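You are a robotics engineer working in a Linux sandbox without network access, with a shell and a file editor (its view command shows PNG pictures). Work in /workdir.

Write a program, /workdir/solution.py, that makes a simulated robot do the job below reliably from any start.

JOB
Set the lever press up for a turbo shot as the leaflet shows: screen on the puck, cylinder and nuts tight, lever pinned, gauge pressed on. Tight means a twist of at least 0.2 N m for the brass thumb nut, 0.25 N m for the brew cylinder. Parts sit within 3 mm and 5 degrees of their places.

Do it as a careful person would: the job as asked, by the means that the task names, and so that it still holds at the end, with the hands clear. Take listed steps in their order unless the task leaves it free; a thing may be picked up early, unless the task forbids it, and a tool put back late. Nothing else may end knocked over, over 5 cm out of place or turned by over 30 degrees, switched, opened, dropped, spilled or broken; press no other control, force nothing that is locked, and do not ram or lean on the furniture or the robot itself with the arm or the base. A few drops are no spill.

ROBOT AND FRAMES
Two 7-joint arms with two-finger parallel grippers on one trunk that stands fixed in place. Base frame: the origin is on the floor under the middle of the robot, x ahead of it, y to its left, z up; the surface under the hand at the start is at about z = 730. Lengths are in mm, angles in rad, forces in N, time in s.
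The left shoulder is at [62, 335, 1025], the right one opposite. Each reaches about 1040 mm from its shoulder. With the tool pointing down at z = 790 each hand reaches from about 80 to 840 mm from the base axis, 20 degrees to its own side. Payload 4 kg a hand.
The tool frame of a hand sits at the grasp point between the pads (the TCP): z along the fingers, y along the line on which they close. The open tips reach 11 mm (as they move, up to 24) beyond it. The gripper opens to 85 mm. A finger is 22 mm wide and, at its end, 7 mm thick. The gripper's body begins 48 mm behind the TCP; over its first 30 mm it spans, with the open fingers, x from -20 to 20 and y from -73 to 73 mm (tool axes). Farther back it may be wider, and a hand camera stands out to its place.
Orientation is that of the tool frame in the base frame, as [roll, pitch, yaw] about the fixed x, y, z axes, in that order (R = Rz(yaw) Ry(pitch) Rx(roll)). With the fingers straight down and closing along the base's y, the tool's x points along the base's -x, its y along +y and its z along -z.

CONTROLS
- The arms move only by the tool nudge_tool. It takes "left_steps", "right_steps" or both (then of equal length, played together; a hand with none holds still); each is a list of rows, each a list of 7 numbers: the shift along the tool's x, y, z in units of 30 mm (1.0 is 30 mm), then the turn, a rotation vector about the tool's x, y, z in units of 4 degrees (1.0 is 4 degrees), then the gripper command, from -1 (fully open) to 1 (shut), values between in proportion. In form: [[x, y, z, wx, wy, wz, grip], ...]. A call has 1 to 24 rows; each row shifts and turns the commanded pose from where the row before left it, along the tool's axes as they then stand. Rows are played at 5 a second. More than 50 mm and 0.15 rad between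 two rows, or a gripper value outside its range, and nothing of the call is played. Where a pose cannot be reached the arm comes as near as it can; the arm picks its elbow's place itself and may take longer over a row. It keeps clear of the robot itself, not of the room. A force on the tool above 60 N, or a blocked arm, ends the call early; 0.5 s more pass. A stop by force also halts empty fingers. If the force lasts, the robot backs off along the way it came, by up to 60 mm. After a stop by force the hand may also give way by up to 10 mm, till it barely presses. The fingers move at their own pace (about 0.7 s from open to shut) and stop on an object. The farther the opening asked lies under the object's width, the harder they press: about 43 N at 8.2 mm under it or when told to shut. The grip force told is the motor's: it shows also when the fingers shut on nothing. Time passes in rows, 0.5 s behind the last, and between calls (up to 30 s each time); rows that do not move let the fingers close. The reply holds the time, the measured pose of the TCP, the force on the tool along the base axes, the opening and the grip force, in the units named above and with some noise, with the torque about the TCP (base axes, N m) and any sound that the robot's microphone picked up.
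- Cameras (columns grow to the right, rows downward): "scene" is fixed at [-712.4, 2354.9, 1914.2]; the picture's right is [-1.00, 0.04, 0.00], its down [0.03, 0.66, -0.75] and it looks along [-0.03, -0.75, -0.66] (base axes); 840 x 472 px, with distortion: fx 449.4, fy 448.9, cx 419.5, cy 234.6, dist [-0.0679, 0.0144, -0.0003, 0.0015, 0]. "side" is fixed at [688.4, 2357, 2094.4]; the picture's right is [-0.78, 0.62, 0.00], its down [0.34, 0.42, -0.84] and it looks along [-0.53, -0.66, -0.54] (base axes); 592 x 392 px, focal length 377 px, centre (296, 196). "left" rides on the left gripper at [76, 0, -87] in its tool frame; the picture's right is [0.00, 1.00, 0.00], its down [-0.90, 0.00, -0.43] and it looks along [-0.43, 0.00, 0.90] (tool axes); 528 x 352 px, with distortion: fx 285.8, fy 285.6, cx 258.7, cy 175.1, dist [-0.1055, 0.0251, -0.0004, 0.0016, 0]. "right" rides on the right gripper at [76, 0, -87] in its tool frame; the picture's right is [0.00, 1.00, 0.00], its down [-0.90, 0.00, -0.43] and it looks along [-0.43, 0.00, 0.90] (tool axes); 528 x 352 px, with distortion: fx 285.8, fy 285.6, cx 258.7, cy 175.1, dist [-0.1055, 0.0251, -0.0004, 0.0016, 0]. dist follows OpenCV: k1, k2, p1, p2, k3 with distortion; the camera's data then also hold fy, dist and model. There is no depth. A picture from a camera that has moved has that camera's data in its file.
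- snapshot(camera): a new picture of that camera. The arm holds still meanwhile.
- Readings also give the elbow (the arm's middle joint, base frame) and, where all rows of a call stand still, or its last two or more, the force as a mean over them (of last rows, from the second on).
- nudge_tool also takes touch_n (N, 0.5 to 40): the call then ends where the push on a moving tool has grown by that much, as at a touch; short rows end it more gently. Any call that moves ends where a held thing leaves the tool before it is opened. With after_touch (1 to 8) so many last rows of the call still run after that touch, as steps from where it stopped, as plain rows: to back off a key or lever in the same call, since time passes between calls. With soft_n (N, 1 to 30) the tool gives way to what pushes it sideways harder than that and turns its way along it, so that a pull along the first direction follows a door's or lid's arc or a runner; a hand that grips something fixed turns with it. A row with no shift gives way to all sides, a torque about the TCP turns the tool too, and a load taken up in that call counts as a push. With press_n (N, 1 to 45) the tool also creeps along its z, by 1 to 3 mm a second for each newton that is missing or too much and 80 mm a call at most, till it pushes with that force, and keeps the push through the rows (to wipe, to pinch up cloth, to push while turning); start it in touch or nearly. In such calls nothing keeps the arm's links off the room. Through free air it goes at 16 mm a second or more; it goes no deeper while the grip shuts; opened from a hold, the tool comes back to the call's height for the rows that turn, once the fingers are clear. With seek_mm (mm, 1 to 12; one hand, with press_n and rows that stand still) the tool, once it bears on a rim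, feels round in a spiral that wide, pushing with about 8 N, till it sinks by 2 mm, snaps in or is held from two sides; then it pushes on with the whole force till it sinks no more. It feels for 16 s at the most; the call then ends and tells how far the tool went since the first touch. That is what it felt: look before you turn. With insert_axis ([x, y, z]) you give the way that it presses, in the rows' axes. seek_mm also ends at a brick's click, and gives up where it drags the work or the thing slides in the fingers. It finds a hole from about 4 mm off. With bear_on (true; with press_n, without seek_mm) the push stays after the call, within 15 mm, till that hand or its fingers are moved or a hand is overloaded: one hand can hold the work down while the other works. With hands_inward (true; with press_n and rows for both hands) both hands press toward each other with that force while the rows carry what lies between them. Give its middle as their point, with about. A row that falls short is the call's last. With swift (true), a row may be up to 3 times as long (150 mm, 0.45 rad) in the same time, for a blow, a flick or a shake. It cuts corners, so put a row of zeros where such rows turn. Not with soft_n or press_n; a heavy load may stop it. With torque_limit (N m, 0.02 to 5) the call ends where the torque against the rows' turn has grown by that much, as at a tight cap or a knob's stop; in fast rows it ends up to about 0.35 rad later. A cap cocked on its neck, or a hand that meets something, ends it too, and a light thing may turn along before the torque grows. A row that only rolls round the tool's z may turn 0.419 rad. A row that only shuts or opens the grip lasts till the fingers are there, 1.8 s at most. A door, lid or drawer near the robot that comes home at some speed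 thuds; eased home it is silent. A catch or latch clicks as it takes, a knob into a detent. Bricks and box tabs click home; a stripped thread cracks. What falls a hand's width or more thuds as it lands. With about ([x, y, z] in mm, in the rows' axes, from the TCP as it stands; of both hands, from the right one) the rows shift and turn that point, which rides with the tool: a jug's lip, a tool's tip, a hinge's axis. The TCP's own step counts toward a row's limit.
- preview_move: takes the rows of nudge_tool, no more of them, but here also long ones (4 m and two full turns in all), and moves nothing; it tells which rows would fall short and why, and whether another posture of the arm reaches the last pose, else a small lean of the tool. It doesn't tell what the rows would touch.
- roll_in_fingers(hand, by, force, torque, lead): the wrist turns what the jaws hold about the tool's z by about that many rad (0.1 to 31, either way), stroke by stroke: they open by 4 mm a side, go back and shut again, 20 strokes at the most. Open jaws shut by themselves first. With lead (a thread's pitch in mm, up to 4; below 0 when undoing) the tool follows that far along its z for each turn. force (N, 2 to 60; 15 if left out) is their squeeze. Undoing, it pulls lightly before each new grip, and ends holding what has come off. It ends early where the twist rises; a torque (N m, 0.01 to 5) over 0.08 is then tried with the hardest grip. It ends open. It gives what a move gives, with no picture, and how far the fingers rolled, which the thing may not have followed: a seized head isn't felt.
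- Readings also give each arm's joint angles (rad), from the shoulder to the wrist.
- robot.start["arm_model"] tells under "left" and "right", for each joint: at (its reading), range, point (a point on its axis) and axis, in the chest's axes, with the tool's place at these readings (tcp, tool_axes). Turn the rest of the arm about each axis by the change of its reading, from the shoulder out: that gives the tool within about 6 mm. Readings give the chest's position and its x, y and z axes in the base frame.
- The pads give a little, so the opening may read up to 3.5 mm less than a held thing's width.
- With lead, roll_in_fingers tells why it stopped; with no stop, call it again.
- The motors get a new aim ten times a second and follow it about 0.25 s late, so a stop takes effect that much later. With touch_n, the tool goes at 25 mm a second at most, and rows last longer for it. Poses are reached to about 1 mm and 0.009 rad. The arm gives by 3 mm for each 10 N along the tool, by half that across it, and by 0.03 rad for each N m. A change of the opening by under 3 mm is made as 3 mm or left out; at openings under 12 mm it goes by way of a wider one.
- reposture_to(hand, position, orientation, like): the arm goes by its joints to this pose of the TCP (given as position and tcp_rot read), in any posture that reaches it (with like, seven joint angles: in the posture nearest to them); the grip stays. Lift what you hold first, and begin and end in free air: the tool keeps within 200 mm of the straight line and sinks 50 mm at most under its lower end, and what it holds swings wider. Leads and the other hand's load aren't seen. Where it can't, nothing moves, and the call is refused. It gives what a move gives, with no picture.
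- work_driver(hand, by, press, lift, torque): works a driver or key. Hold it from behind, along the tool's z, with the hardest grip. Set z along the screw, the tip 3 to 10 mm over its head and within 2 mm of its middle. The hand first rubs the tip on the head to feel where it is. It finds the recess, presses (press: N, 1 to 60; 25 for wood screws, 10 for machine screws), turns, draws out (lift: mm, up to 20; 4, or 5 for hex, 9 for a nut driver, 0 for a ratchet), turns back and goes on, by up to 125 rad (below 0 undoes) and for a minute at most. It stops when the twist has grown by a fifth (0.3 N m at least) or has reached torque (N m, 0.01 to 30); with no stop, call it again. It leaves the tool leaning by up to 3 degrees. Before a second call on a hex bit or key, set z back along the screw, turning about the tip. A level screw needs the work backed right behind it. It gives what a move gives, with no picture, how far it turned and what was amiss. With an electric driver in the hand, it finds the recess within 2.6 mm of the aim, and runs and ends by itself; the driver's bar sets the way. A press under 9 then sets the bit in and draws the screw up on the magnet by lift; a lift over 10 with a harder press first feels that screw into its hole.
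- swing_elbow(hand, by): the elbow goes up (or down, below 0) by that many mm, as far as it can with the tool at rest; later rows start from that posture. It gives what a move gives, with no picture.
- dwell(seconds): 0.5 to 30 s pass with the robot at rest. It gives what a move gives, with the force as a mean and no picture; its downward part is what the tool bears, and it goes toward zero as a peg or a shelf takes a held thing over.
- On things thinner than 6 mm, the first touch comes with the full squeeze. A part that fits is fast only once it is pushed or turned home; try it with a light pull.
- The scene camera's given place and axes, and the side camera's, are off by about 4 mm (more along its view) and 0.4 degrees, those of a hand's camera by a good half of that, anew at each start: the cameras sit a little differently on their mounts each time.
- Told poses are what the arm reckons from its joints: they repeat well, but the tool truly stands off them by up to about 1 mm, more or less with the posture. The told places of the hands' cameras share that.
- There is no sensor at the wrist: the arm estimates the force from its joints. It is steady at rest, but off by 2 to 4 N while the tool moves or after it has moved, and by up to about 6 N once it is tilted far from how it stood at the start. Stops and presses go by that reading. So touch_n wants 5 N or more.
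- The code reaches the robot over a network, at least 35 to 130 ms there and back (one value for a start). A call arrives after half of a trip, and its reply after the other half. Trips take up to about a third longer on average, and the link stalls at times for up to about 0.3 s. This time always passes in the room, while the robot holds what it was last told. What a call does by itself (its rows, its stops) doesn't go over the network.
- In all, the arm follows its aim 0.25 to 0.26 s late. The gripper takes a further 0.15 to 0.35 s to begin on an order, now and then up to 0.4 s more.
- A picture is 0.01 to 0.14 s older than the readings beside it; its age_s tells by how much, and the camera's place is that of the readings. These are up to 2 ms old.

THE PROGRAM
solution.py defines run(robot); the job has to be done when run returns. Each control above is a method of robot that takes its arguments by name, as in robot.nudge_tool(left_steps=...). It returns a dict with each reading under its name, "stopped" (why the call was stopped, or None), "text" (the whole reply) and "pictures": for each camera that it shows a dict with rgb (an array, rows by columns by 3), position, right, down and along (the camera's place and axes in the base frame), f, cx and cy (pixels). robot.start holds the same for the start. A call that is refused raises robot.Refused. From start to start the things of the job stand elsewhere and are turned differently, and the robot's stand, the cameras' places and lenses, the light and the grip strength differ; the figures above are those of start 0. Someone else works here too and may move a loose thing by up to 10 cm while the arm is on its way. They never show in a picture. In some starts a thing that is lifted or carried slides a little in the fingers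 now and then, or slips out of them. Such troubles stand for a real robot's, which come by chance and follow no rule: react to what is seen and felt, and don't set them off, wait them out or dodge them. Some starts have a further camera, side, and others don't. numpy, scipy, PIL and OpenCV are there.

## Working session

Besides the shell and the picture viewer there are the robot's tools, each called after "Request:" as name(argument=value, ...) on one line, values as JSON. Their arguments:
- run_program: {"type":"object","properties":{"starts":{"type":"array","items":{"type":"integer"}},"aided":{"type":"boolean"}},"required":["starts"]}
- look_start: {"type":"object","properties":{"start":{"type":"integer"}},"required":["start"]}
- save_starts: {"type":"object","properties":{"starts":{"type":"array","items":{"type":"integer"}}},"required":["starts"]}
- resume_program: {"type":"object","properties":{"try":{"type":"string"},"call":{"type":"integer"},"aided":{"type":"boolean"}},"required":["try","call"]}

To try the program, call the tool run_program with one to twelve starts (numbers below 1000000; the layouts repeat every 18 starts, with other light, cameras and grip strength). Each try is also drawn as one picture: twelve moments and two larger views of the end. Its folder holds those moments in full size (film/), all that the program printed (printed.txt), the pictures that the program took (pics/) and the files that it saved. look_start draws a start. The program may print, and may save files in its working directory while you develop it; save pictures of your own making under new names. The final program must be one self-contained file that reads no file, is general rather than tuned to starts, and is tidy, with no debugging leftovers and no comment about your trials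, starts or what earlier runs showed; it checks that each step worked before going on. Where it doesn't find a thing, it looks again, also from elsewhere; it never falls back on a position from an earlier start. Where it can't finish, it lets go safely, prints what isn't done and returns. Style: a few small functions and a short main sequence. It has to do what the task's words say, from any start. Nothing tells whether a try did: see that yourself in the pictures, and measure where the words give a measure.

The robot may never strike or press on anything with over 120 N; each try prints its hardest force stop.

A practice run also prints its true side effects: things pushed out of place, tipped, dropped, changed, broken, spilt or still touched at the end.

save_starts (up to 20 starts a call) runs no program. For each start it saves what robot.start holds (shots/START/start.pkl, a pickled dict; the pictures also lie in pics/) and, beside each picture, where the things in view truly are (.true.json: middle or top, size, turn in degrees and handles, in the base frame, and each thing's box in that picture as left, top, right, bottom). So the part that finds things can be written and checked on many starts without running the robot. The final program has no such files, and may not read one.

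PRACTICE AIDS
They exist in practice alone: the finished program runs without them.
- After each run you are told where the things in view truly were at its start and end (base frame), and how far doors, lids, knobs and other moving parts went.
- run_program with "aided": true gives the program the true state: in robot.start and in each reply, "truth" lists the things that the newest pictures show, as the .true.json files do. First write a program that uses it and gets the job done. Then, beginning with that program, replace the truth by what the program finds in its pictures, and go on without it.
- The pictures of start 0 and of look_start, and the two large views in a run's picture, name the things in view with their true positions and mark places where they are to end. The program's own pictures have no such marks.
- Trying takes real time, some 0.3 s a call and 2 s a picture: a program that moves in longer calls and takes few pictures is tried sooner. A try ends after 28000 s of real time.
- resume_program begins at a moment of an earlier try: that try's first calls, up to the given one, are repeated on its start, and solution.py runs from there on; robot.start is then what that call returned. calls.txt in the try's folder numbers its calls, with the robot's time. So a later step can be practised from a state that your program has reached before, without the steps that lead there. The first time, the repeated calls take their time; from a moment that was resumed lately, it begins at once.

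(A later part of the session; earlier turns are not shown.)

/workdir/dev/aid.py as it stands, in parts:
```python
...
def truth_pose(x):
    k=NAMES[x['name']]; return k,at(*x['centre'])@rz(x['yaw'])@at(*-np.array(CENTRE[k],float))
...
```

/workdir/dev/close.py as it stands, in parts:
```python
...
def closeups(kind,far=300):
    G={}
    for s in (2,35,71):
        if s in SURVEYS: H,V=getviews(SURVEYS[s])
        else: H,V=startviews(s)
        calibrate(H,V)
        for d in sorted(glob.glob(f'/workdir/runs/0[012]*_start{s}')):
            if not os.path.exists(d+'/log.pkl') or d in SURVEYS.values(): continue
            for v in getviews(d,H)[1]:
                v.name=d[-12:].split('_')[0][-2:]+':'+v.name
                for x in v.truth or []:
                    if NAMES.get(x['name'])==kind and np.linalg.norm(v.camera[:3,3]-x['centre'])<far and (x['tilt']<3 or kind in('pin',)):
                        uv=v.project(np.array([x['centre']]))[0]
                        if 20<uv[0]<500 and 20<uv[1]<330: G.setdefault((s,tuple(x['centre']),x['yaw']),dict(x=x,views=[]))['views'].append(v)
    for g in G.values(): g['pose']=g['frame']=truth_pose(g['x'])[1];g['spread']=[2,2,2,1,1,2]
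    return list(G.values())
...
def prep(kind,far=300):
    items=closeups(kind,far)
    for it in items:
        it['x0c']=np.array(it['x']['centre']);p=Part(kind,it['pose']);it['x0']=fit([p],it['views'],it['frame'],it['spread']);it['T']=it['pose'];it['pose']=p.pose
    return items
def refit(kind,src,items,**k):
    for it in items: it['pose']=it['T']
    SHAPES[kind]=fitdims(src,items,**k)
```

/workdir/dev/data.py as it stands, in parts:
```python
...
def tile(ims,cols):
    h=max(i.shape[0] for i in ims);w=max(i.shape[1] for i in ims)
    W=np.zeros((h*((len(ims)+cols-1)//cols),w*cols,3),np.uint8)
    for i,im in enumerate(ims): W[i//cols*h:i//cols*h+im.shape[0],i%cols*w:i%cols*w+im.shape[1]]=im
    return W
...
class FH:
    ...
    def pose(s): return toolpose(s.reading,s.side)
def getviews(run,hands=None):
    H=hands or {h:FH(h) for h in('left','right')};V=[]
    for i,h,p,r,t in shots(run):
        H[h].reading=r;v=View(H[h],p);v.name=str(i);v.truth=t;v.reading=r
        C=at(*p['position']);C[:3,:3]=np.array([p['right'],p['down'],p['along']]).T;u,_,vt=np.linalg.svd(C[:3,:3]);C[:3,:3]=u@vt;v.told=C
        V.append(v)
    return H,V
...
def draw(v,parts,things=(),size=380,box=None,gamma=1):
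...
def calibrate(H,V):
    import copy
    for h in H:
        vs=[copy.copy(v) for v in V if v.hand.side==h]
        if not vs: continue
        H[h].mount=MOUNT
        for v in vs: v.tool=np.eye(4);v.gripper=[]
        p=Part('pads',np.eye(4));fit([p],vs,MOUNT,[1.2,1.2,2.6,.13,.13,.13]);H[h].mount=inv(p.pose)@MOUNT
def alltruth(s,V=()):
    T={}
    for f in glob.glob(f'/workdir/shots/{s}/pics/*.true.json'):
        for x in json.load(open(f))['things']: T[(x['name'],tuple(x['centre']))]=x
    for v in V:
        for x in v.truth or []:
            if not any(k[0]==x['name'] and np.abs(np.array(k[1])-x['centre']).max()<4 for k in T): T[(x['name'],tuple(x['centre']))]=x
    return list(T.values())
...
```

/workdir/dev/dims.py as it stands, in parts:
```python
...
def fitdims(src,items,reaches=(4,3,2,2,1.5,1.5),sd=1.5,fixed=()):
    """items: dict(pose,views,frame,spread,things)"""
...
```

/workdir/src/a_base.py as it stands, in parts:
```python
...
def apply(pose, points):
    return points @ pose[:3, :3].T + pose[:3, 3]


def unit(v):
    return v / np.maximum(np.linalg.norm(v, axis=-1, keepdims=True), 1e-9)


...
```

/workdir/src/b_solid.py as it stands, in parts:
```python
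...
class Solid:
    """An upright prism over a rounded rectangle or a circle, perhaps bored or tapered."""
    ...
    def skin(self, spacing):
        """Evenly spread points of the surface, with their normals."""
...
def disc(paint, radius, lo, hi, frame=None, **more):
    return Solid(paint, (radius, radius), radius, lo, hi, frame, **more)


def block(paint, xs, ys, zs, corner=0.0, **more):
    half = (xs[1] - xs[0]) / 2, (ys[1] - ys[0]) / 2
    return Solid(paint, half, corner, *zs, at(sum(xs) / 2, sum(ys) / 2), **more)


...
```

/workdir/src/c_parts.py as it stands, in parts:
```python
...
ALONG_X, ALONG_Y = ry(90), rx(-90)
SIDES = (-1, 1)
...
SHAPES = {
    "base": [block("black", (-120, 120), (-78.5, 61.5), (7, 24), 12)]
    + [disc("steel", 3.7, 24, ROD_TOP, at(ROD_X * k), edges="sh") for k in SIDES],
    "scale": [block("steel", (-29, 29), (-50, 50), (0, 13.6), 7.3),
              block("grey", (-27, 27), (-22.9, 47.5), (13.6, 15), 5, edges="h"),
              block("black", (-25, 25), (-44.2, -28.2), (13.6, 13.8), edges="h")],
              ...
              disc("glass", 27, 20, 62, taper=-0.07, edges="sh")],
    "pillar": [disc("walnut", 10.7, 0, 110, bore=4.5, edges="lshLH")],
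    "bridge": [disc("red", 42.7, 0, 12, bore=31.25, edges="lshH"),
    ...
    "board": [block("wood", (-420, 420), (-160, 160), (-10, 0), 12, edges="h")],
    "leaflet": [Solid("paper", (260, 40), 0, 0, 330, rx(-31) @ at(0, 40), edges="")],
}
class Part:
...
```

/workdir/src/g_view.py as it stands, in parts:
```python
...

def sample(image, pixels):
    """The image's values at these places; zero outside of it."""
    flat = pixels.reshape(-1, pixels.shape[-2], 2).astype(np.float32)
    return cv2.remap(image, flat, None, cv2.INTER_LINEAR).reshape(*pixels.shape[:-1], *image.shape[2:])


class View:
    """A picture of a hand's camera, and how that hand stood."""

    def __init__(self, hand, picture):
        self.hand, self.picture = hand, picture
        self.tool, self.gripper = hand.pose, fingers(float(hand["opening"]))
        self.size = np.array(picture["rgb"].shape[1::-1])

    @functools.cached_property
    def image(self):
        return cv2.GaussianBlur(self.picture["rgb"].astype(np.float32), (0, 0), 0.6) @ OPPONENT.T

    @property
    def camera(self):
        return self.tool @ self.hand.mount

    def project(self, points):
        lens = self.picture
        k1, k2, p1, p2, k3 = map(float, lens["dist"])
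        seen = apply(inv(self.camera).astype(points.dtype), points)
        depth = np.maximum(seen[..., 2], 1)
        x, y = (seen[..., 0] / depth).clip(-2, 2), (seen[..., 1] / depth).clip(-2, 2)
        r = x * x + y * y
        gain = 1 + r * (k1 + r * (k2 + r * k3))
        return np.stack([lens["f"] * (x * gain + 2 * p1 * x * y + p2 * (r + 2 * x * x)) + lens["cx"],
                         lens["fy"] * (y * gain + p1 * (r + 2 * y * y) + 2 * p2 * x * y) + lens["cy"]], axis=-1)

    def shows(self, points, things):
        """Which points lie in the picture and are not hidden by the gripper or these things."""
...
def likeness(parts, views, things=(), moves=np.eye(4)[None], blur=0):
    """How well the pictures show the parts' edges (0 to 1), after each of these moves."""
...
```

```bash
cd /workdir; python3 - <<'E'
s=open('dev/close.py').read()
s=s.replace("for s in (2,35,71):","for s in (71,):").replace("runs/0[012]*_start","runs/031*_start").replace("x['tilt']<3 or kind in('pin',)","1")
open('dev/close.py','w').write(s)
E
cat > /tmp/t.py <<'E'
import sys; sys.path.insert(0,'/workdir/dev')
from close import *
ims=[]
for k in sys.argv[1:]:
    it=prep(k,240 if k in('lever','base','bridge') else 200);print(k,[(len(i['views']),i['x']['centre'],i['x']['size']) for i in it])
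    L=sorted([(np.linalg.norm(v.project(1.*i['x0c'][None])[0]-[260,175]),a,b) for a,i in enumerate(it) for b,v in enumerate(i['views'])])[:3]
    ims+=[draw(it[a]['views'][b],[Part(k,it[a]['pose'])],size=400) for _,a,b in sorted(L,key=lambda l:l[1:])]+[np.zeros((400,400,3),np.uint8)]*(3-len(L))
cv2.imwrite('v/a.png',tile(ims,3))
E
ulimit -v 3000000; timeout 300 python3 /tmp/t.py portafilter lever piston gauge
```

```text
portafilter [(8, [335.0, -265.0, 762.0], [68.0, 176.0, 44.0])]
lever [(6, [518.0, -308.0, 759.0], [211.0, 22.0, 22.0])]
piston [(10, [388.0, -459.0, 783.0], [44.0, 44.0, 86.0])]
gauge [(5, [324.0, -522.0, 742.0], [39.0, 39.0, 22.0])]
```

View /workdir/v/a.png

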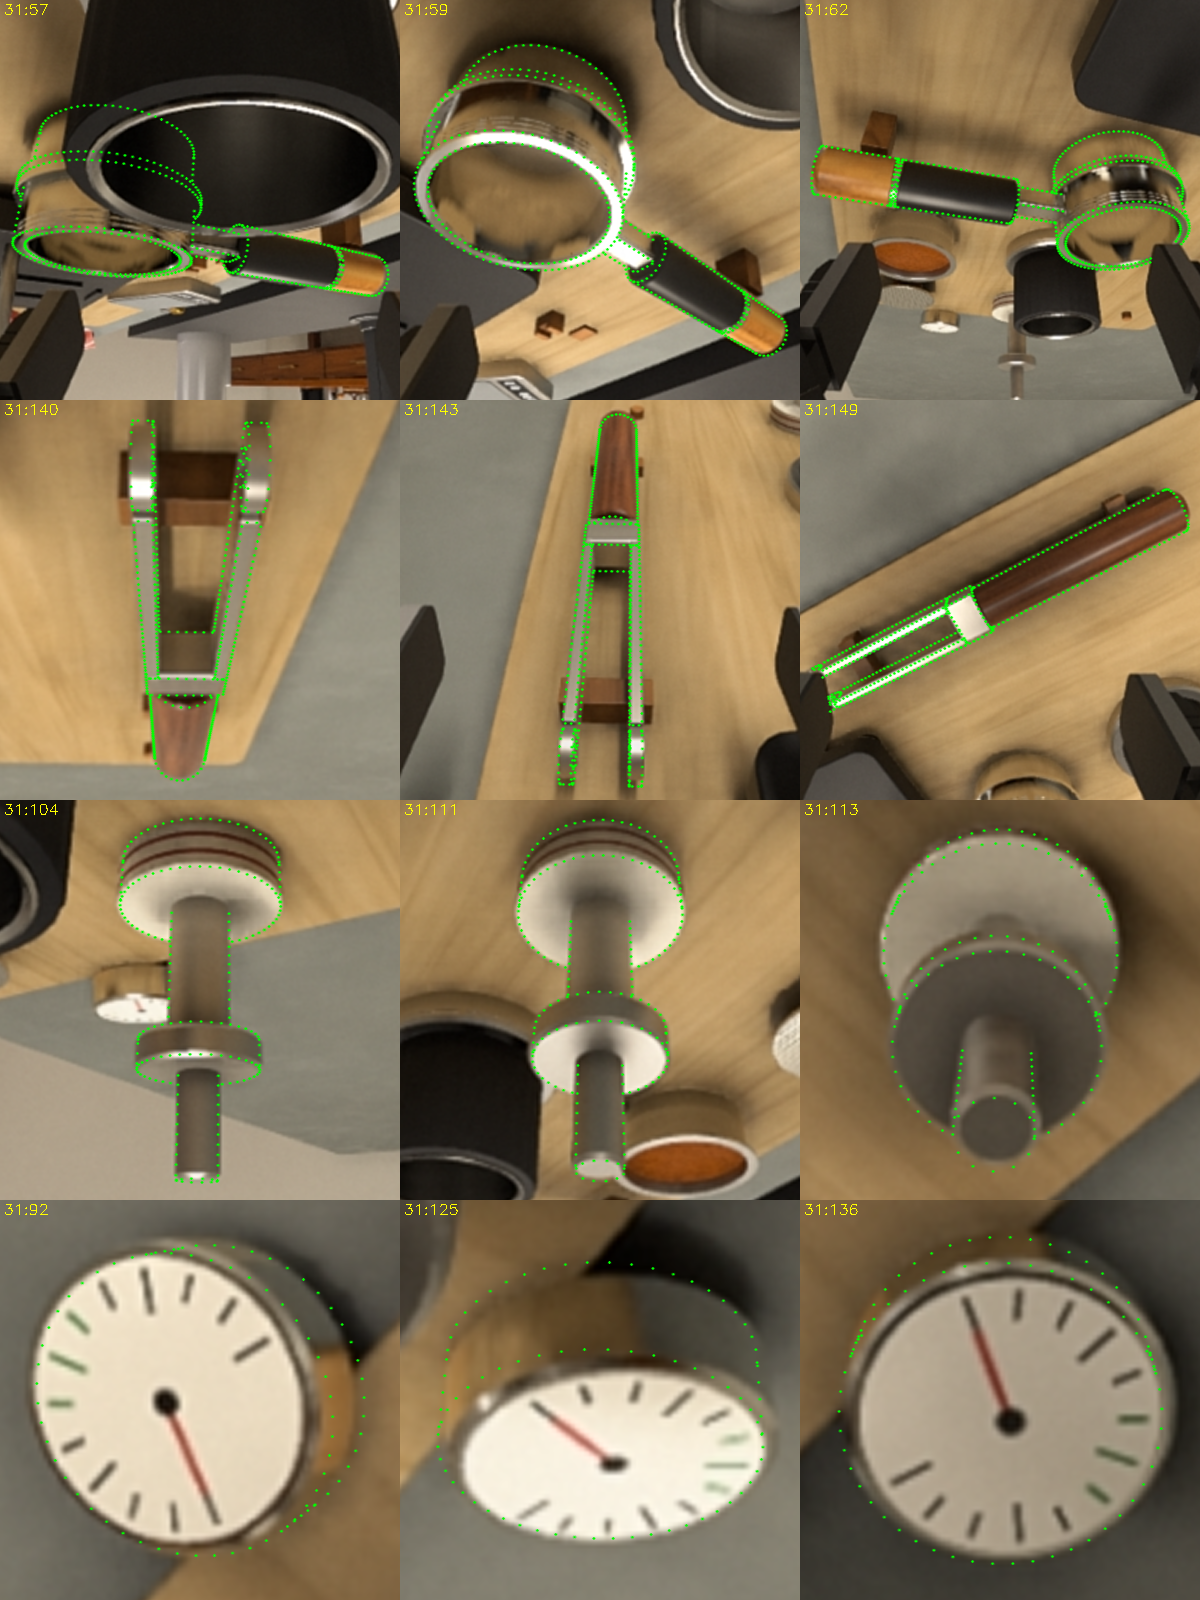

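```bash
cd /workdir; cat > /tmp/t.py <<'E'
import sys; sys.path.insert(0,'/workdir/dev')
from close import *
S={
"portafilter":'''[disc("steel", 30.0, 0, 20.0, bore=27, edges="ls"), disc("steel", 34.0, 20.0, 23.0, bore=27),
 disc("steel", 31.5, 23.0, 43.9, bore=27.5, edges="shH"), block("steel", (-5.0, 5.0), (-55.0, -31), (26.0, 36.0), edges="lh"),
 disc("black", 10.5, -107.0, -55.0, at(z=31.0) @ ALONG_Y), disc("orange", 10.51, -141.0, -109.0, at(z=31.0) @ ALONG_Y)]''',
"piston":'''[disc("cream", 21.8, 0, 14.0), disc("steel", 7.8, 14.0, 51.4, edges="s"), disc("steel", 15.3, 51.4, 59.2), disc("steel", 5.0, 59.2, 85.8, edges="sh")]''',
"gauge":'''[disc("brass", 8.75, 0, 9.0, edges="ls"), disc("steel", 19.4, 9.0, 20.5, edges="ls"),disc("cream",17.6,20.5,22,edges="h")]''',
"lever":'''[block("steel", (85.0, 99.0), (-11.1, 11.1), (-7.0, 7.0)), disc("walnut", 10.8, 99.0, 201.0, ALONG_X)]
    + [block("steel", (6, 85.0), sorted((7.7 * k, 11.0 * k)), (-7.1, 7.1), edges="lh") for k in SIDES]
    + [disc("steel", 7.3, *sorted((7.71 * k, 11.01 * k)), ALONG_Y, bore=3.3, edges="lshLH") for k in SIDES]''',
"basket":'''[disc("steel", 27.0, 0, 22.0, edges="ls"), disc("steel", 29.7, 22.0, 23.5, bore=25.6, edges="lshH"),disc("coffee",25.5,1,18.0,edges="h")]''',
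"cylinder":'''[disc("steel", 34.5, 0, 12.0), disc("black", 28.6, 12.0, 56, bore=22.7, edges="lshH")]''',
"screen":'''[disc("grey", 24.5, 0, 2.0)]''',
"nut":'''[disc("brass", 13.5, 0, 14.0, bore=4.1, edges="lshLH")]''',
"pin":'''[disc("brass", 7.8, -21.0, -7.0, ALONG_Y), disc("steel", 2.9, -7.0, 21, ALONG_Y, edges="sh")]''',
"glass":'''[disc("glass", 22.0, 0, 20.0, taper=0.25, edges="ls"), disc("glass", 27.0, 20.0, 62.0, taper=-0.07, edges="sh")]''',
"scale":'''[block("steel", (-29.0, 29.0), (-50.0, 50.0), (0, 13.6), 7.3), block("grey", (-27.0, 27.0), (-22.9, 47.5), (13.6, 15.0), 5, edges="h"), block("black", (-25.0, 25.0), (-44.2, -28.2), (13.6, 13.8), edges="h")]''',
}
ims=[]
for k in sys.argv[1:]:
    SHAPES[k]=eval('('+S[k]+')')
    it=prep(k,300);print(k,[(len(i['views'])) for i in it])
    if k=='gauge':
        for i in it: i['spread']=[2,2,2,5,5,1]
    for i in it:
        i['things']=[Part(*truth_pose(x)) for x in i['views'][0].truth if x['name'] in NAMES and NAMES[x['name']] not in(k,'board')]
    refit(k,S[k],it,sd=.8);print('   ',[i['x'] for i in it])
    L=sorted([(np.linalg.norm(v.project(1.*i['x0c'][None])[0]-[260,175])+.3*np.linalg.norm(v.camera[:3,3]-i['x0c']),a,b) for a,i in enumerate(it) for b,v in enumerate(i['views'])])[:2]
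    if k not in('portafilter','piston','lever'): ims+=[draw(it[a]['views'][b],[Part(k,it[a]['pose'])],size=330) for _,a,b in sorted(L,key=lambda l:l[1:])]
cv2.imwrite('v/a.png',tile(ims,4))
E
ulimit -v 3000000; timeout 500 python3 /tmp/t.py portafilter piston lever gauge basket cylinder screen nut pin glass scale
```

```text
portafilter [10]
med 0.408 30.0->30.77(0.1) 20.0->20.45(0.3) 34.0->34.08(0.1) 23.0->24.87(0.3) 31.5->31.01(0.0) 43.9->42.94(0.2) 27.5->27.82(0.1) 5.0->4.65(0.1) 55.0->55.75(0.1) 26.0->25.03(0.3) 36.0->34.75(0.2) 10.5->10.72(0.0) 107.0->106.33(0.1) 31.0->31.81(0.3) 10.51->10.80(0.1) 141.0->139.00(0.2) 109.0->109.01(0.2)
    [array([ 1.17,  0.23,  0.11,  0.02, -0.26, -0.41])]
piston [14]
med 0.421 21.8->22.46(0.1) 14.0->13.69(0.2) 7.8->8.00(0.1) 51.4->51.98(0.2) 15.3->15.11(0.1) 59.2->60.11(0.2) 5.0->5.49(0.0) 85.8->85.21(0.2)
    [array([ 0.51, -0.22, -1.12,  0.18, -0.12, -0.  ])]
lever [6]
med 0.407 85.0->84.73(0.3) 99.0->99.04(0.4) 11.1->10.89(0.2) 7.0->6.83(0.2) 10.8->10.94(0.1) 201.0->200.71(0.3) 7.7->7.37(0.1) 11.0->11.10(0.1) 7.1->6.65(0.1) 7.3->6.98(0.2) 7.71->7.27(0.1) 11.01->11.14(0.1) 3.3->3.67(0.5)
    [array([-0.27,  0.55, -0.99, -0.56,  0.1 , -0.27])]
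gauge [10]
med 0.383 8.75->8.64(0.5) 9.0->8.68(0.2) 19.4->19.65(0.1) 20.5->20.50(0.8) 17.6->18.04(0.1)
    [array([-0.48, -1.  , -1.41, -3.86,  1.45, -0.  ])]
basket [18]
med 0.438 27.0->26.42(0.1) 22.0->23.70(0.3) 29.7->29.92(0.0) 23.5->23.62(0.3) 25.6->25.69(0.0) 25.5->25.50(0.8) 18.0->18.00(0.8)
    [array([ 0.04,  0.05, -1.54,  0.03,  0.3 , -0.  ])]
cylinder [17]
med 0.529 34.5->34.63(0.1) 12.0->11.20(0.1) 28.6->28.59(0.0) 22.7->22.66(0.0)
    [array([ 0.37, -0.1 , -2.09,  0.1 ,  0.15, -0.  ])]
screen [18]
med 0.366 24.5->24.78(0.0) 2.0->0.45(0.1)
    [array([-0.01, -0.09, -0.71, -1.07, -0.54,  0.  ])]
nut [10]
med 0.418 13.5->13.57(0.1) 14.0->13.45(0.2) 4.1->4.11(0.1)
    [array([ 0.09,  0.25, -0.36, -0.21, -0.6 , -0.  ])]
pin [7, 4]
med 0.506 7.8->8.45(0.1) 21.0->20.34(0.3) 7.0->7.19(0.4) 2.9->2.80(0.1)
    [array([-5.28,  0.25, -3.22,  0.4 , -0.  , -1.52]), array([ 1.9 , -0.33,  4.02,  0.05,  0.  ,  0.79])]
glass [10]
med 0.505 22.0->20.54(0.2) 20.0->20.03(0.8) 0.25->0.39(0.0) 27.0->27.28(0.1) 62.0->62.81(0.3) 0.07->0.10(0.0)
    [array([-0.55,  0.25, -1.18, -0.06,  0.19, -0.  ])]
scale [7]
med 0.298 29.0->28.58(0.1) 50.0->49.81(0.2) 13.6->13.11(0.2) 7.3->7.17(0.5) 27.0->26.71(0.1) 22.9->22.45(0.3) 47.5->46.82(0.2) 15.0->14.57(0.2) 25.0->24.86(0.1) 44.2->43.88(0.3) 28.2->28.13(0.3) 13.8->13.76(0.2)
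    [array([-0.11,  0.39,  0.19,  0.12,  0.13,  0.  ])]
```

View /workdir/v/a.png

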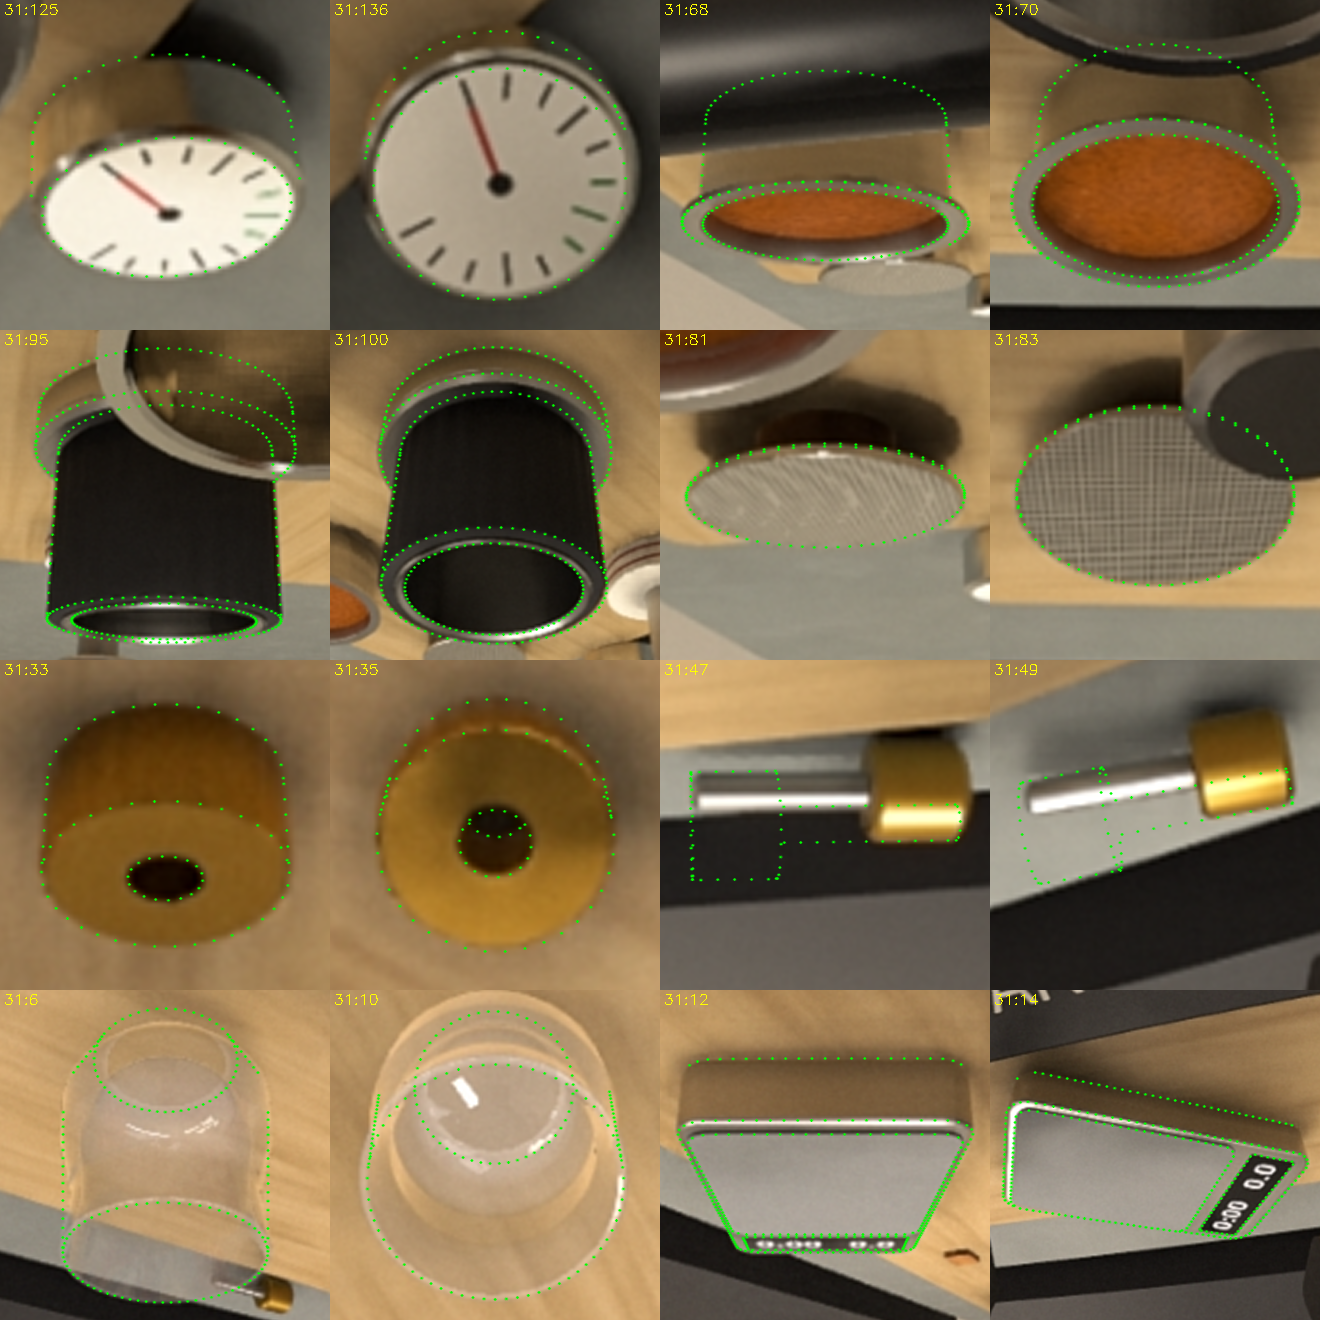

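```bash
cd /workdir; python3 - <<'E'
s=open('src/c_parts.py').read()
a=s.index('    "scale"');b=s.index('    "pillar"')
s=s[:a]+'''    "scale": [block("steel", (-28.8, 28.8), (-50, 50), (0, 13.4), 7.2),
              block("grey", (-26.8, 26.8), (-22.6, 47), (13.4, 14.8), 5, edges="h"),
              block("black", (-25, 25), (-44, -28.2), (13.4, 13.9), edges="h")],
    "glass": [disc("glass", 19.5, 0, 16, taper=0.48, edges="ls"),
              disc("glass", 27.2, 16, 62.5, taper=-0.085, edges="sh")],
'''+s[b:]
a=s.index('    "nut"');b=s.index('    "pads"')
s=s[:a]+'''    "nut": [disc("brass", 13.6, 0, 13.8, bore=4.1, edges="lshLH")],
    "portafilter": [disc("steel", 30.6, 0, 21, bore=27.6, edges="ls"), disc("steel", 34, 21, 25, bore=27.6),
                    disc("steel", 31.1, 25, 43.5, bore=27.7, edges="shH"),
                    block("steel", (-4.8, 4.8), (-55.5, -31), (26, 35.5), edges="lh"),
                    disc("black", 10.7, -106.5, -55.5, at(z=31.8) @ ALONG_Y),
                    disc("orange", 10.8, -140, -109, at(z=31.8) @ ALONG_Y)],
    "basket": [disc("steel", 26.6, 0, 22.7, bore=25.7, edges="ls"), disc("orange", 25.6, 0.5, 18, edges=""),
               disc("steel", 29.8, 22.7, 23.6, bore=25.7, edges="hH")],
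    "screen": [disc("grey", 24.6, 0, 1.6, edges="h")],
    "cylinder": [disc("steel", 34.6, 0, 11.4, bore=31), disc("black", 28.6, 11.4, 56, bore=22.7, edges="lshH")],
    "piston": [disc("pale", 22.3, 0, 13.8), disc("steel", 8, 13.8, 52, edges="s"),
               disc("steel", 15.1, 52, 60), disc("steel", 5.5, 60, 85.5, edges="sh")],
    "lever": [block("steel", (85, 99), (-11, 11), (-7, 7)), disc("walnut", 10.9, 99, 201, ALONG_X)]
    + [block("steel", (5, 85), sorted((7.4 * k, 11.1 * k)), (-6.8, 6.8), edges="lh") for k in SIDES]
    + [disc("steel", 7, *sorted((7.4 * k, 11.1 * k)), ALONG_Y, bore=3.5, edges="lshLH") for k in SIDES],
    "pin": [disc("brass", 7.9, -21, -7, ALONG_Y), disc("steel", 2.9, -7, 21, ALONG_Y, edges="sh")],
    "gauge": [disc("brass", 8.7, 0, 9, edges="ls"), disc("steel", 19.6, 9, 20.5, edges="ls"),
              disc("pale", 18, 20.5, 22, edges="h")],
'''+s[b:]
open('src/c_parts.py','w').write(s)
E
cat > /tmp/t.py <<'E'
import sys; sys.path.insert(0,'/workdir/dev')
from close import *
src='''[block("wood", (-420.0, 420.0), (-160.0, 160.0), (-10, 0), 12, edges="h"),
block("walnut",(-308.0,-298.0),(10.0,40.0),(0,8.0)),block("walnut",(-163.0,-153.0),(10.0,40.0),(0,8.0)),
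block("walnut",(135.0,145.0),(110.0,140.0),(0,12.0)),block("walnut",(289.0,299.0),(110.0,140.0),(0,8.01)),
disc("walnut",5.0,0,7.0,at(370.0,113.0)),block("walnut",(52.0,68.0),(-105.0,-95.0),(0,8.02)),block("walnut",(52.0,68.0),(-131.0,-121.0),(0,1.0)),
block("walnut",(164.0,188.0),(-133.0,-123.0),(0,21.0)),disc("walnut",11.0,0,12.01,at(365.0,-102.0))]'''
SHAPES['board']=eval('('+src+')');items=[]
for s,d in [(s,SURVEYS[s]) for s in (2,3,4,5,10,11,15)]+[(71,'/workdir/runs/031_start71')]:
    H,V=getviews(SURVEYS[s]);calibrate(H,V);A=alltruth(s,V);b=[x for x in A if 'board' in x['name']]
    T=truth_pose(b[0])[1] if b else at(401,-92)@rz(-91);T[2,3]=740
    if s==71: V=V+getviews(d,H)[1]
    th=[Part(*truth_pose(x)) for x in A if x['name'] in NAMES and 'board' not in x['name']]
    p=Part('board',T);sp=[3,3,1,.1,.1,.5] if b else [15,15,1,.1,.1,1];x0=fit([p],V[:8],T,sp,th);print(s,x0,likeness([p],V[:8],th))
    items.append(dict(pose=T,x0=x0,views=V,frame=T,spread=sp,things=th))
SHAPES['board']=fitdims(src,items,reaches=(5,4,3,2,2),sd=2.)
it=items[-1];ims=[]
for c in ((60,-113,5),(176,-128,10),(365,-102,6),(370,113,4),(140,125,6),(294,125,6),(-303,25,4),(-158,25,4)):
    c=apply(it['pose'],np.array([c],float));vs=[v for v in it['views'] if v.shows(c,it['things'])[0] and (np.abs(v.project(c)[0]-[264,160])<[230,130]).all()]
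    for v in sorted(vs,key=lambda v:np.linalg.norm(v.camera[:3,3]-c))[:1]:
        u=v.project(c)[0];r=286*32/np.linalg.norm(v.camera[:3,3]-c);ims.append(draw(v,[Part('board',it['pose'])],it['things'],300,(*(u-r),*(u+r))))
cv2.imwrite('v/a.png',tile(ims,4))
E
ulimit -v 3000000; time timeout 500 python3 /tmp/t.py
```

```text
2 [ 0.18  1.31 -3.19 -0.04  0.1  -0.15] [0.58]
3 [-0.34  1.44 -1.91  0.01 -0.02  0.25] [0.58]
4 [ 0.29  0.57 -2.7   0.04  0.06 -0.12] [0.49]
5 [ 0.48  1.95 -1.97 -0.23 -0.06 -0.19] [0.63]
10 [-0.07 -0.15 -3.26 -0.21 -0.17 -0.24] [0.56]
11 [-0.56  1.36 -2.24 -0.1  -0.06  0.01] [0.6]
15 [ 0.73  1.17 -0.94 -0.19  0.08  0.22] [0.51]
71 [-1.14  0.92 -4.14  0.01 -0.16 -0.14] [0.56]
med 0.367 420.0->419.12(0.0) 160.0->159.46(0.0) 308.0->313.18(0.2) 298.0->303.45(0.2) 10.0->7.34(0.2) 40.0->44.27(0.2) 8.0->0.93(0.2) 163.0->168.63(0.2) 153.0->158.30(0.3) 135.0->135.37(0.1) 145.0->144.95(0.2) 110.0->107.05(0.1) 140.0->136.52(0.1) 12.0->11.92(0.1) 289.0->290.19(0.2) 299.0->299.72(0.2) 8.01->7.88(0.2) 5.0->4.78(0.1) 7.0->6.54(0.2) 370.0->371.93(0.1) 113.0->110.08(0.1) 52.0->52.02(0.1) 68.0->68.15(0.1) 105.0->105.95(0.1) 95.0->95.07(0.1) 8.02->3.74(0.2) 131.0->132.21(0.1) 121.0->120.32(0.1) 1.0->1.84(0.1) 164.0->166.46(0.1) 188.0->183.56(0.1) 133.0->133.57(0.2) 123.0->122.07(0.1) 21.0->22.27(0.2) 11.0->12.47(0.3) 12.01->10.96(0.9) 365.0->364.76(0.3) 102.0->99.45(0.3)
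real	0m57.195s
user	0m57.131s
sys	0m0.601s
```

View /workdir/v/a.png

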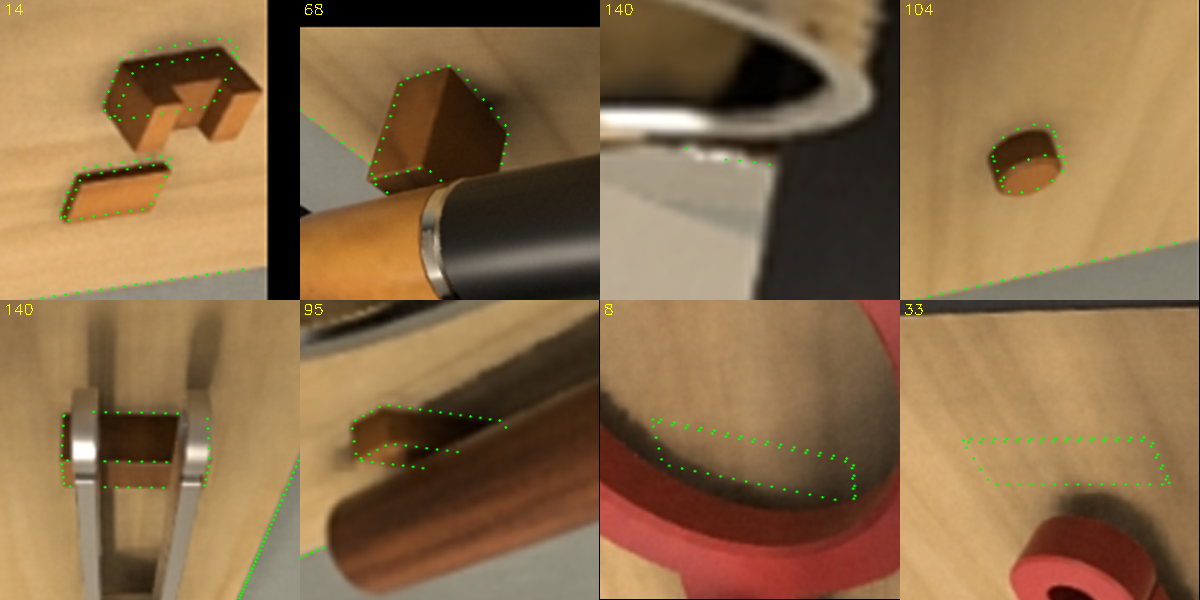

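```bash
cd /workdir; python3 - <<'E'
s=open('src/c_parts.py').read()
a=s.index('    "board"');b=s.index('    "leaflet"')
s=s[:a]+'''    "board": [block("wood", (-419.5, 419.5), (-159.5, 159.5), (-10, 0), 12, edges="h"),
              disc("rest", 4.8, 0, 7, at(372, 110), edges="h"), disc("rest", 12.5, 0, 11, at(365, -100), edges="")]
    + [Solid("rest", half, 0, 0, height, at(x, y), edges="h") for x, y, half, height in (
        (-353.5, 25.5, (5, 15), 8), (-208.5, 25.5, (5, 15), 8), (140, 122, (5, 15), 12), (295, 122, (5, 15), 9),
        (60, -100.5, (8, 5.5), 12), (60, -126, (8, 6), 2), (175, -128, (8.5, 5.7), 22))],
'''+s[b:]
s=s.replace('''(7, 24), 12)]
''','''(7, 24), 12),
             block("label", (-92, -50), (-60, -48), (24, 24.1), edges="")]
''')
open('src/c_parts.py','w').write(s)
s=open('src/g_view.py').read()
s=s.replace('''    @property
    def camera''','''    @functools.cached_property
    def colours(self):
        """Each pixel's brightness, redness and yellowness, measured against the board's wood."""
        tones = np.log(cv2.GaussianBlur(self.picture["rgb"].astype(np.float32), (0, 0), 0.7) + 10) @ TONES.T
        some, wood = tones[::3, ::3].reshape(-1, 3), WOOD
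        for widths in ((0.6, 0.14, 0.2), (0.4, 0.07, 0.1), (0.3, 0.05, 0.07)):
            alike = some[(np.abs(some - wood) < widths).all(axis=1)]
            wood = np.median(alike, axis=0) if len(alike) > len(some) / 50 else wood
        self.wood = wood
        return tones - wood

    @property
    def camera''')
s=s.replace('''

def sample''','''TONES = np.array([[1 / 3, 1 / 3, 1 / 3], [1, -1, 0], [0, 1, -1]], np.float32)
WOOD = np.array([5.0, 0.17, 0.36], np.float32)


def sample''')
open('src/g_view.py','w').write(s)
E
cat > /tmp/t.py <<'E'
import sys; sys.path.insert(0,'/workdir/dev')
from close import *
D={};W=[]
for s,d in SURVEYS.items():
    H,V=getviews(d);calibrate(H,V);A=[x for x in alltruth(s,V) if x['name'] in NAMES]
    P=[Part(*truth_pose(x)) for x in A]
    for v in V: v.colours
    W.append([np.mean([v.wood for v in V[i:i+4]],0) for i in(0,4)]+[np.std([v.wood for v in V[i:i+4]],0) for i in(0,4)])
    for x,p in zip(A,P):
        if p.kind=='board': p.pose[2,3]=740
    for x,p in zip(A,P):
        if x['tilt']>1 or p.kind in('pin',): continue
        p.pose=at(1,.2,-1)@p.pose
        for so in p.solids:
            pts,n=so.skin(3 if p.kind not in('board','base') or so.paint in('rest','label','steel') else 12);pts=apply(p.pose,pts);n=n@p.pose[:3,:3].T
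            for v in V:
                face=(unit(v.camera[:3,3]-pts)*n).sum(1)>.3
                if not face.any(): continue
                m=face.copy();m[face]=v.shows(pts[face],P)
                if m.any():
                    c=sample(v.colours,v.project(pts[m])[None])[0]
                    for top in(0,1): D.setdefault((so.paint,p.kind,top),[]).append(c[(n[m][:,2]>.7)==top])
    if s in(2,3,4,5,10,11,15):
        B=[p for p in P if p.kind=='board'][0];pts=apply(B.pose,np.array([(x,y,-10.) for x in range(-420,420,15) for y in(-185,185)]))
        for v in V:
            m=v.shows(pts,P)
            if m.any(): D.setdefault(('table','',1),[]).append(sample(v.colours,v.project(pts[m])[None])[0])
W=np.array(W);print(W[:,:2].reshape(-1,3).T,W[:,2:].reshape(-1,3).max(0))
for k in sorted(D):
    c=np.vstack(D[k]);D[k]=c
    if len(c)>50: q=np.percentile(c,[10,50,90],axis=0);print('%-32s'%str(k),len(c),*q.T)
pickle.dump(D,open('/tmp/paint.pkl','wb'))
E
ulimit -v 3000000; time timeout 500 python3 /tmp/t.py
```

```text
[[4.96 4.87 4.91 4.9  5.15 4.96 4.82 4.74 5.13 4.95 4.98 4.91 4.81 4.69 4.88 4.97 5.13 5.   5.01 4.88 5.03 4.9  4.96 4.66 5.04 4.85 5.03 4.98 5.1  4.94 5.05 4.96 5.04 4.88 5.12 5.06]
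 [0.14 0.14 0.2  0.2  0.18 0.21 0.19 0.15 0.22 0.17 0.16 0.18 0.13 0.13 0.13 0.14 0.17 0.18 0.14 0.2  0.13 0.17 0.14 0.18 0.15 0.19 0.15 0.15 0.16 0.16 0.18 0.15 0.2  0.21 0.21 0.19]
 [0.33 0.34 0.33 0.32 0.37 0.38 0.31 0.3  0.33 0.3  0.32 0.35 0.29 0.24 0.28 0.27 0.32 0.32 0.29 0.3  0.3  0.32 0.3  0.34 0.23 0.31 0.35 0.36 0.31 0.32 0.31 0.29 0.35 0.34 0.35 0.37]] [0.08 0.01 0.03]
('black', 'base', 0)             882 [-1.61 -1.43 -1.03] [-0.04 -0.01  0.02] [-0.12 -0.05  0.  ]
('black', 'base', 1)             16660 [-1.04 -0.79 -0.6 ] [-0.16 -0.14 -0.12] [-0.32 -0.3  -0.28]
('black', 'cylinder', 0)         12091 [-1.55 -1.34 -1.07] [-0.13 -0.1  -0.06] [-0.29 -0.24 -0.18]
('black', 'cylinder', 1)         5718 [-0.85 -0.46 -0.01] [-0.15 -0.12 -0.03] [-0.3  -0.26 -0.08]
('black', 'portafilter', 0)      4653 [-1.37 -1.07 -0.56] [-0.08 -0.02  0.02] [-0.18 -0.07  0.02]
('black', 'portafilter', 1)      8619 [-1.26 -0.88 -0.3 ] [-0.15 -0.12 -0.06] [-0.3  -0.26 -0.14]
('black', 'scale', 0)            691 [-0.28  0.17  0.47] [-0.16 -0.14 -0.12] [-0.31 -0.27 -0.24]
('black', 'scale', 1)            5575 [-0.8  -0.22  0.23] [-0.18 -0.15 -0.12] [-0.33 -0.29 -0.25]
('brass', 'nut', 0)              3048 [-0.94 -0.74 -0.42] [0.07 0.18 0.24] [0.15 0.6  0.96]
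('brass', 'nut', 1)              5175 [-0.47 -0.13  0.24] [-0.07  0.06  0.11] [0.18 0.49 0.6 ]
('glass', 'glass', 0)            14921 [-0.07  0.02  0.15] [-0.09 -0.05 -0.02] [-0.2  -0.13 -0.05]
('glass', 'glass', 1)            23460 [-0.04  0.07  0.2 ] [-0.11 -0.06 -0.02] [-0.22 -0.14 -0.05]
('grey', 'scale', 0)             1484 [-0.06  0.11  0.31] [-0.17 -0.15 -0.12] [-0.3  -0.28 -0.24]
('grey', 'scale', 1)             28378 [-0.09  0.    0.09] [-0.18 -0.17 -0.16] [-0.31 -0.3  -0.28]
('grey', 'screen', 0)            586 [-0.56 -0.32 -0.17] [-0.09 -0.07 -0.03] [-0.18 -0.14 -0.06]
('grey', 'screen', 1)            10936 [-0.25 -0.12  0.52] [-0.16 -0.12 -0.09] [-0.28 -0.21 -0.16]
('label', 'base', 0)             732 [-0.86 -0.31  0.09] [-0.15 -0.14 -0.12] [-0.31 -0.26 -0.22]
('label', 'base', 1)             3922 [-0.93 -0.64  0.  ] [-0.15 -0.14 -0.12] [-0.31 -0.28 -0.24]
('orange', 'basket', 1)          12324 [-0.87 -0.69 -0.47] [0.23 0.4  0.43] [0.09 0.57 0.77]
('orange', 'portafilter', 0)     2805 [-0.58 -0.31 -0.1 ] [0.06 0.16 0.21] [0.06 0.29 0.41]
('orange', 'portafilter', 1)     4767 [-0.36 -0.16  0.1 ] [0.11 0.2  0.25] [0.06 0.33 0.46]
('pale', 'gauge', 0)             386 [-0.14  0.2   0.4 ] [-0.14 -0.12 -0.08] [-0.27 -0.23 -0.16]
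('pale', 'gauge', 1)             3790 [0.34 0.48 0.57] [-0.17 -0.14 -0.12] [-0.28 -0.26 -0.24]
('pale', 'piston', 0)            2674 [-0.4  -0.21  0.05] [-0.08 -0.02  0.  ] [-0.19 -0.14 -0.05]
('pale', 'piston', 1)            4658 [-0.04  0.23  0.36] [-0.14 -0.12 -0.1 ] [-0.24 -0.22 -0.2 ]
('red', 'bridge', 0)             16677 [-1.06 -0.83 -0.56] [0.39 0.64 0.78] [-0.15 -0.02  0.04]
('red', 'bridge', 1)             32027 [-0.51 -0.3  -0.17] [0.36 0.53 0.66] [-0.25 -0.22 -0.12]
('rest', 'board', 0)             2812 [-1.21 -0.81 -0.32] [0.04 0.18 0.28] [-0.01  0.18  0.36]
('rest', 'board', 1)             2606 [-0.66 -0.28 -0.07] [0.07 0.15 0.25] [-0.04  0.09  0.19]
('steel', 'base', 0)             13740 [-1.58 -0.98 -0.42] [-0.14 -0.04  0.02] [-0.29 -0.11 -0.01]
('steel', 'base', 1)             158 [-0.28  0.05  0.45] [-0.15 -0.12 -0.08] [-0.3  -0.26 -0.22]
('steel', 'basket', 0)           5828 [-0.78 -0.53 -0.12] [-0.09  0.01  0.03] [-0.19  0.01  0.07]
('steel', 'basket', 1)           5337 [-0.38  0.11  0.54] [-0.15 -0.08  0.04] [-0.3  -0.22 -0.1 ]
('steel', 'cylinder', 0)         4219 [-0.61 -0.44 -0.16] [-0.09 -0.01  0.03] [-0.2  -0.04  0.05]
('steel', 'cylinder', 1)         3156 [-0.65 -0.32  0.25] [-0.14 -0.1  -0.04] [-0.28 -0.22 -0.12]
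('steel', 'gauge', 0)            1747 [-0.49 -0.29 -0.16] [-0.07  0.02  0.04] [-0.15  0.04  0.07]
('steel', 'gauge', 1)            873 [-0.21  0.07  0.39] [-0.15 -0.11 -0.05] [-0.26 -0.21 -0.11]
('steel', 'lever', 0)            1301 [-0.82 -0.54 -0.08] [-0.16 -0.13 -0.01] [-0.26 -0.23 -0.05]
('steel', 'lever', 1)            3032 [-0.21  0.2   0.45] [-0.14 -0.11 -0.07] [-0.29 -0.24 -0.17]
('steel', 'piston', 0)           3000 [-0.37 -0.15  0.03] [-0.12 -0.09 -0.03] [-0.22 -0.18 -0.09]
('steel', 'piston', 1)           1916 [-0.21  0.13  0.57] [-0.15 -0.13 -0.11] [-0.3  -0.25 -0.22]
('steel', 'portafilter', 0)      17415 [-0.76 -0.5  -0.22] [-0.06  0.02  0.04] [-0.13  0.03  0.1 ]
('steel', 'portafilter', 1)      10477 [-0.78 -0.34  0.41] [-0.15 -0.06  0.05] [-0.28 -0.14  0.07]
('steel', 'scale', 0)            7053 [-0.58 -0.46 -0.26] [-0.09  0.    0.02] [-0.19 -0.02  0.03]
('steel', 'scale', 1)            9558 [-0.15  0.14  0.45] [-0.16 -0.14 -0.1 ] [-0.3  -0.26 -0.21]
('table', '', 1)                 2055 [-0.19 -0.06  0.04] [-0.19 -0.18 -0.17] [-0.28 -0.27 -0.25]
('walnut', 'lever', 0)           3081 [-1.15 -0.78 -0.51] [0.07 0.2  0.29] [-0.01  0.08  0.15]
('walnut', 'lever', 1)           7214 [-0.87 -0.69 -0.32] [0.11 0.24 0.3 ] [-0.14  0.04  0.13]
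('walnut', 'pillar', 0)          11500 [-1.19 -1.01 -0.76] [0.14 0.24 0.31] [0.02 0.15 0.21]
('walnut', 'pillar', 1)          1600 [-0.69 -0.5  -0.27] [0.07 0.18 0.25] [-0.17 -0.07  0.02]
('wood', 'board', 1)             33197 [-0.27 -0.01  0.11] [-0.01 -0.    0.01] [-0.03  0.    0.03]
real	0m18.604s
user	0m18.610s
sys	0m0.172s
```

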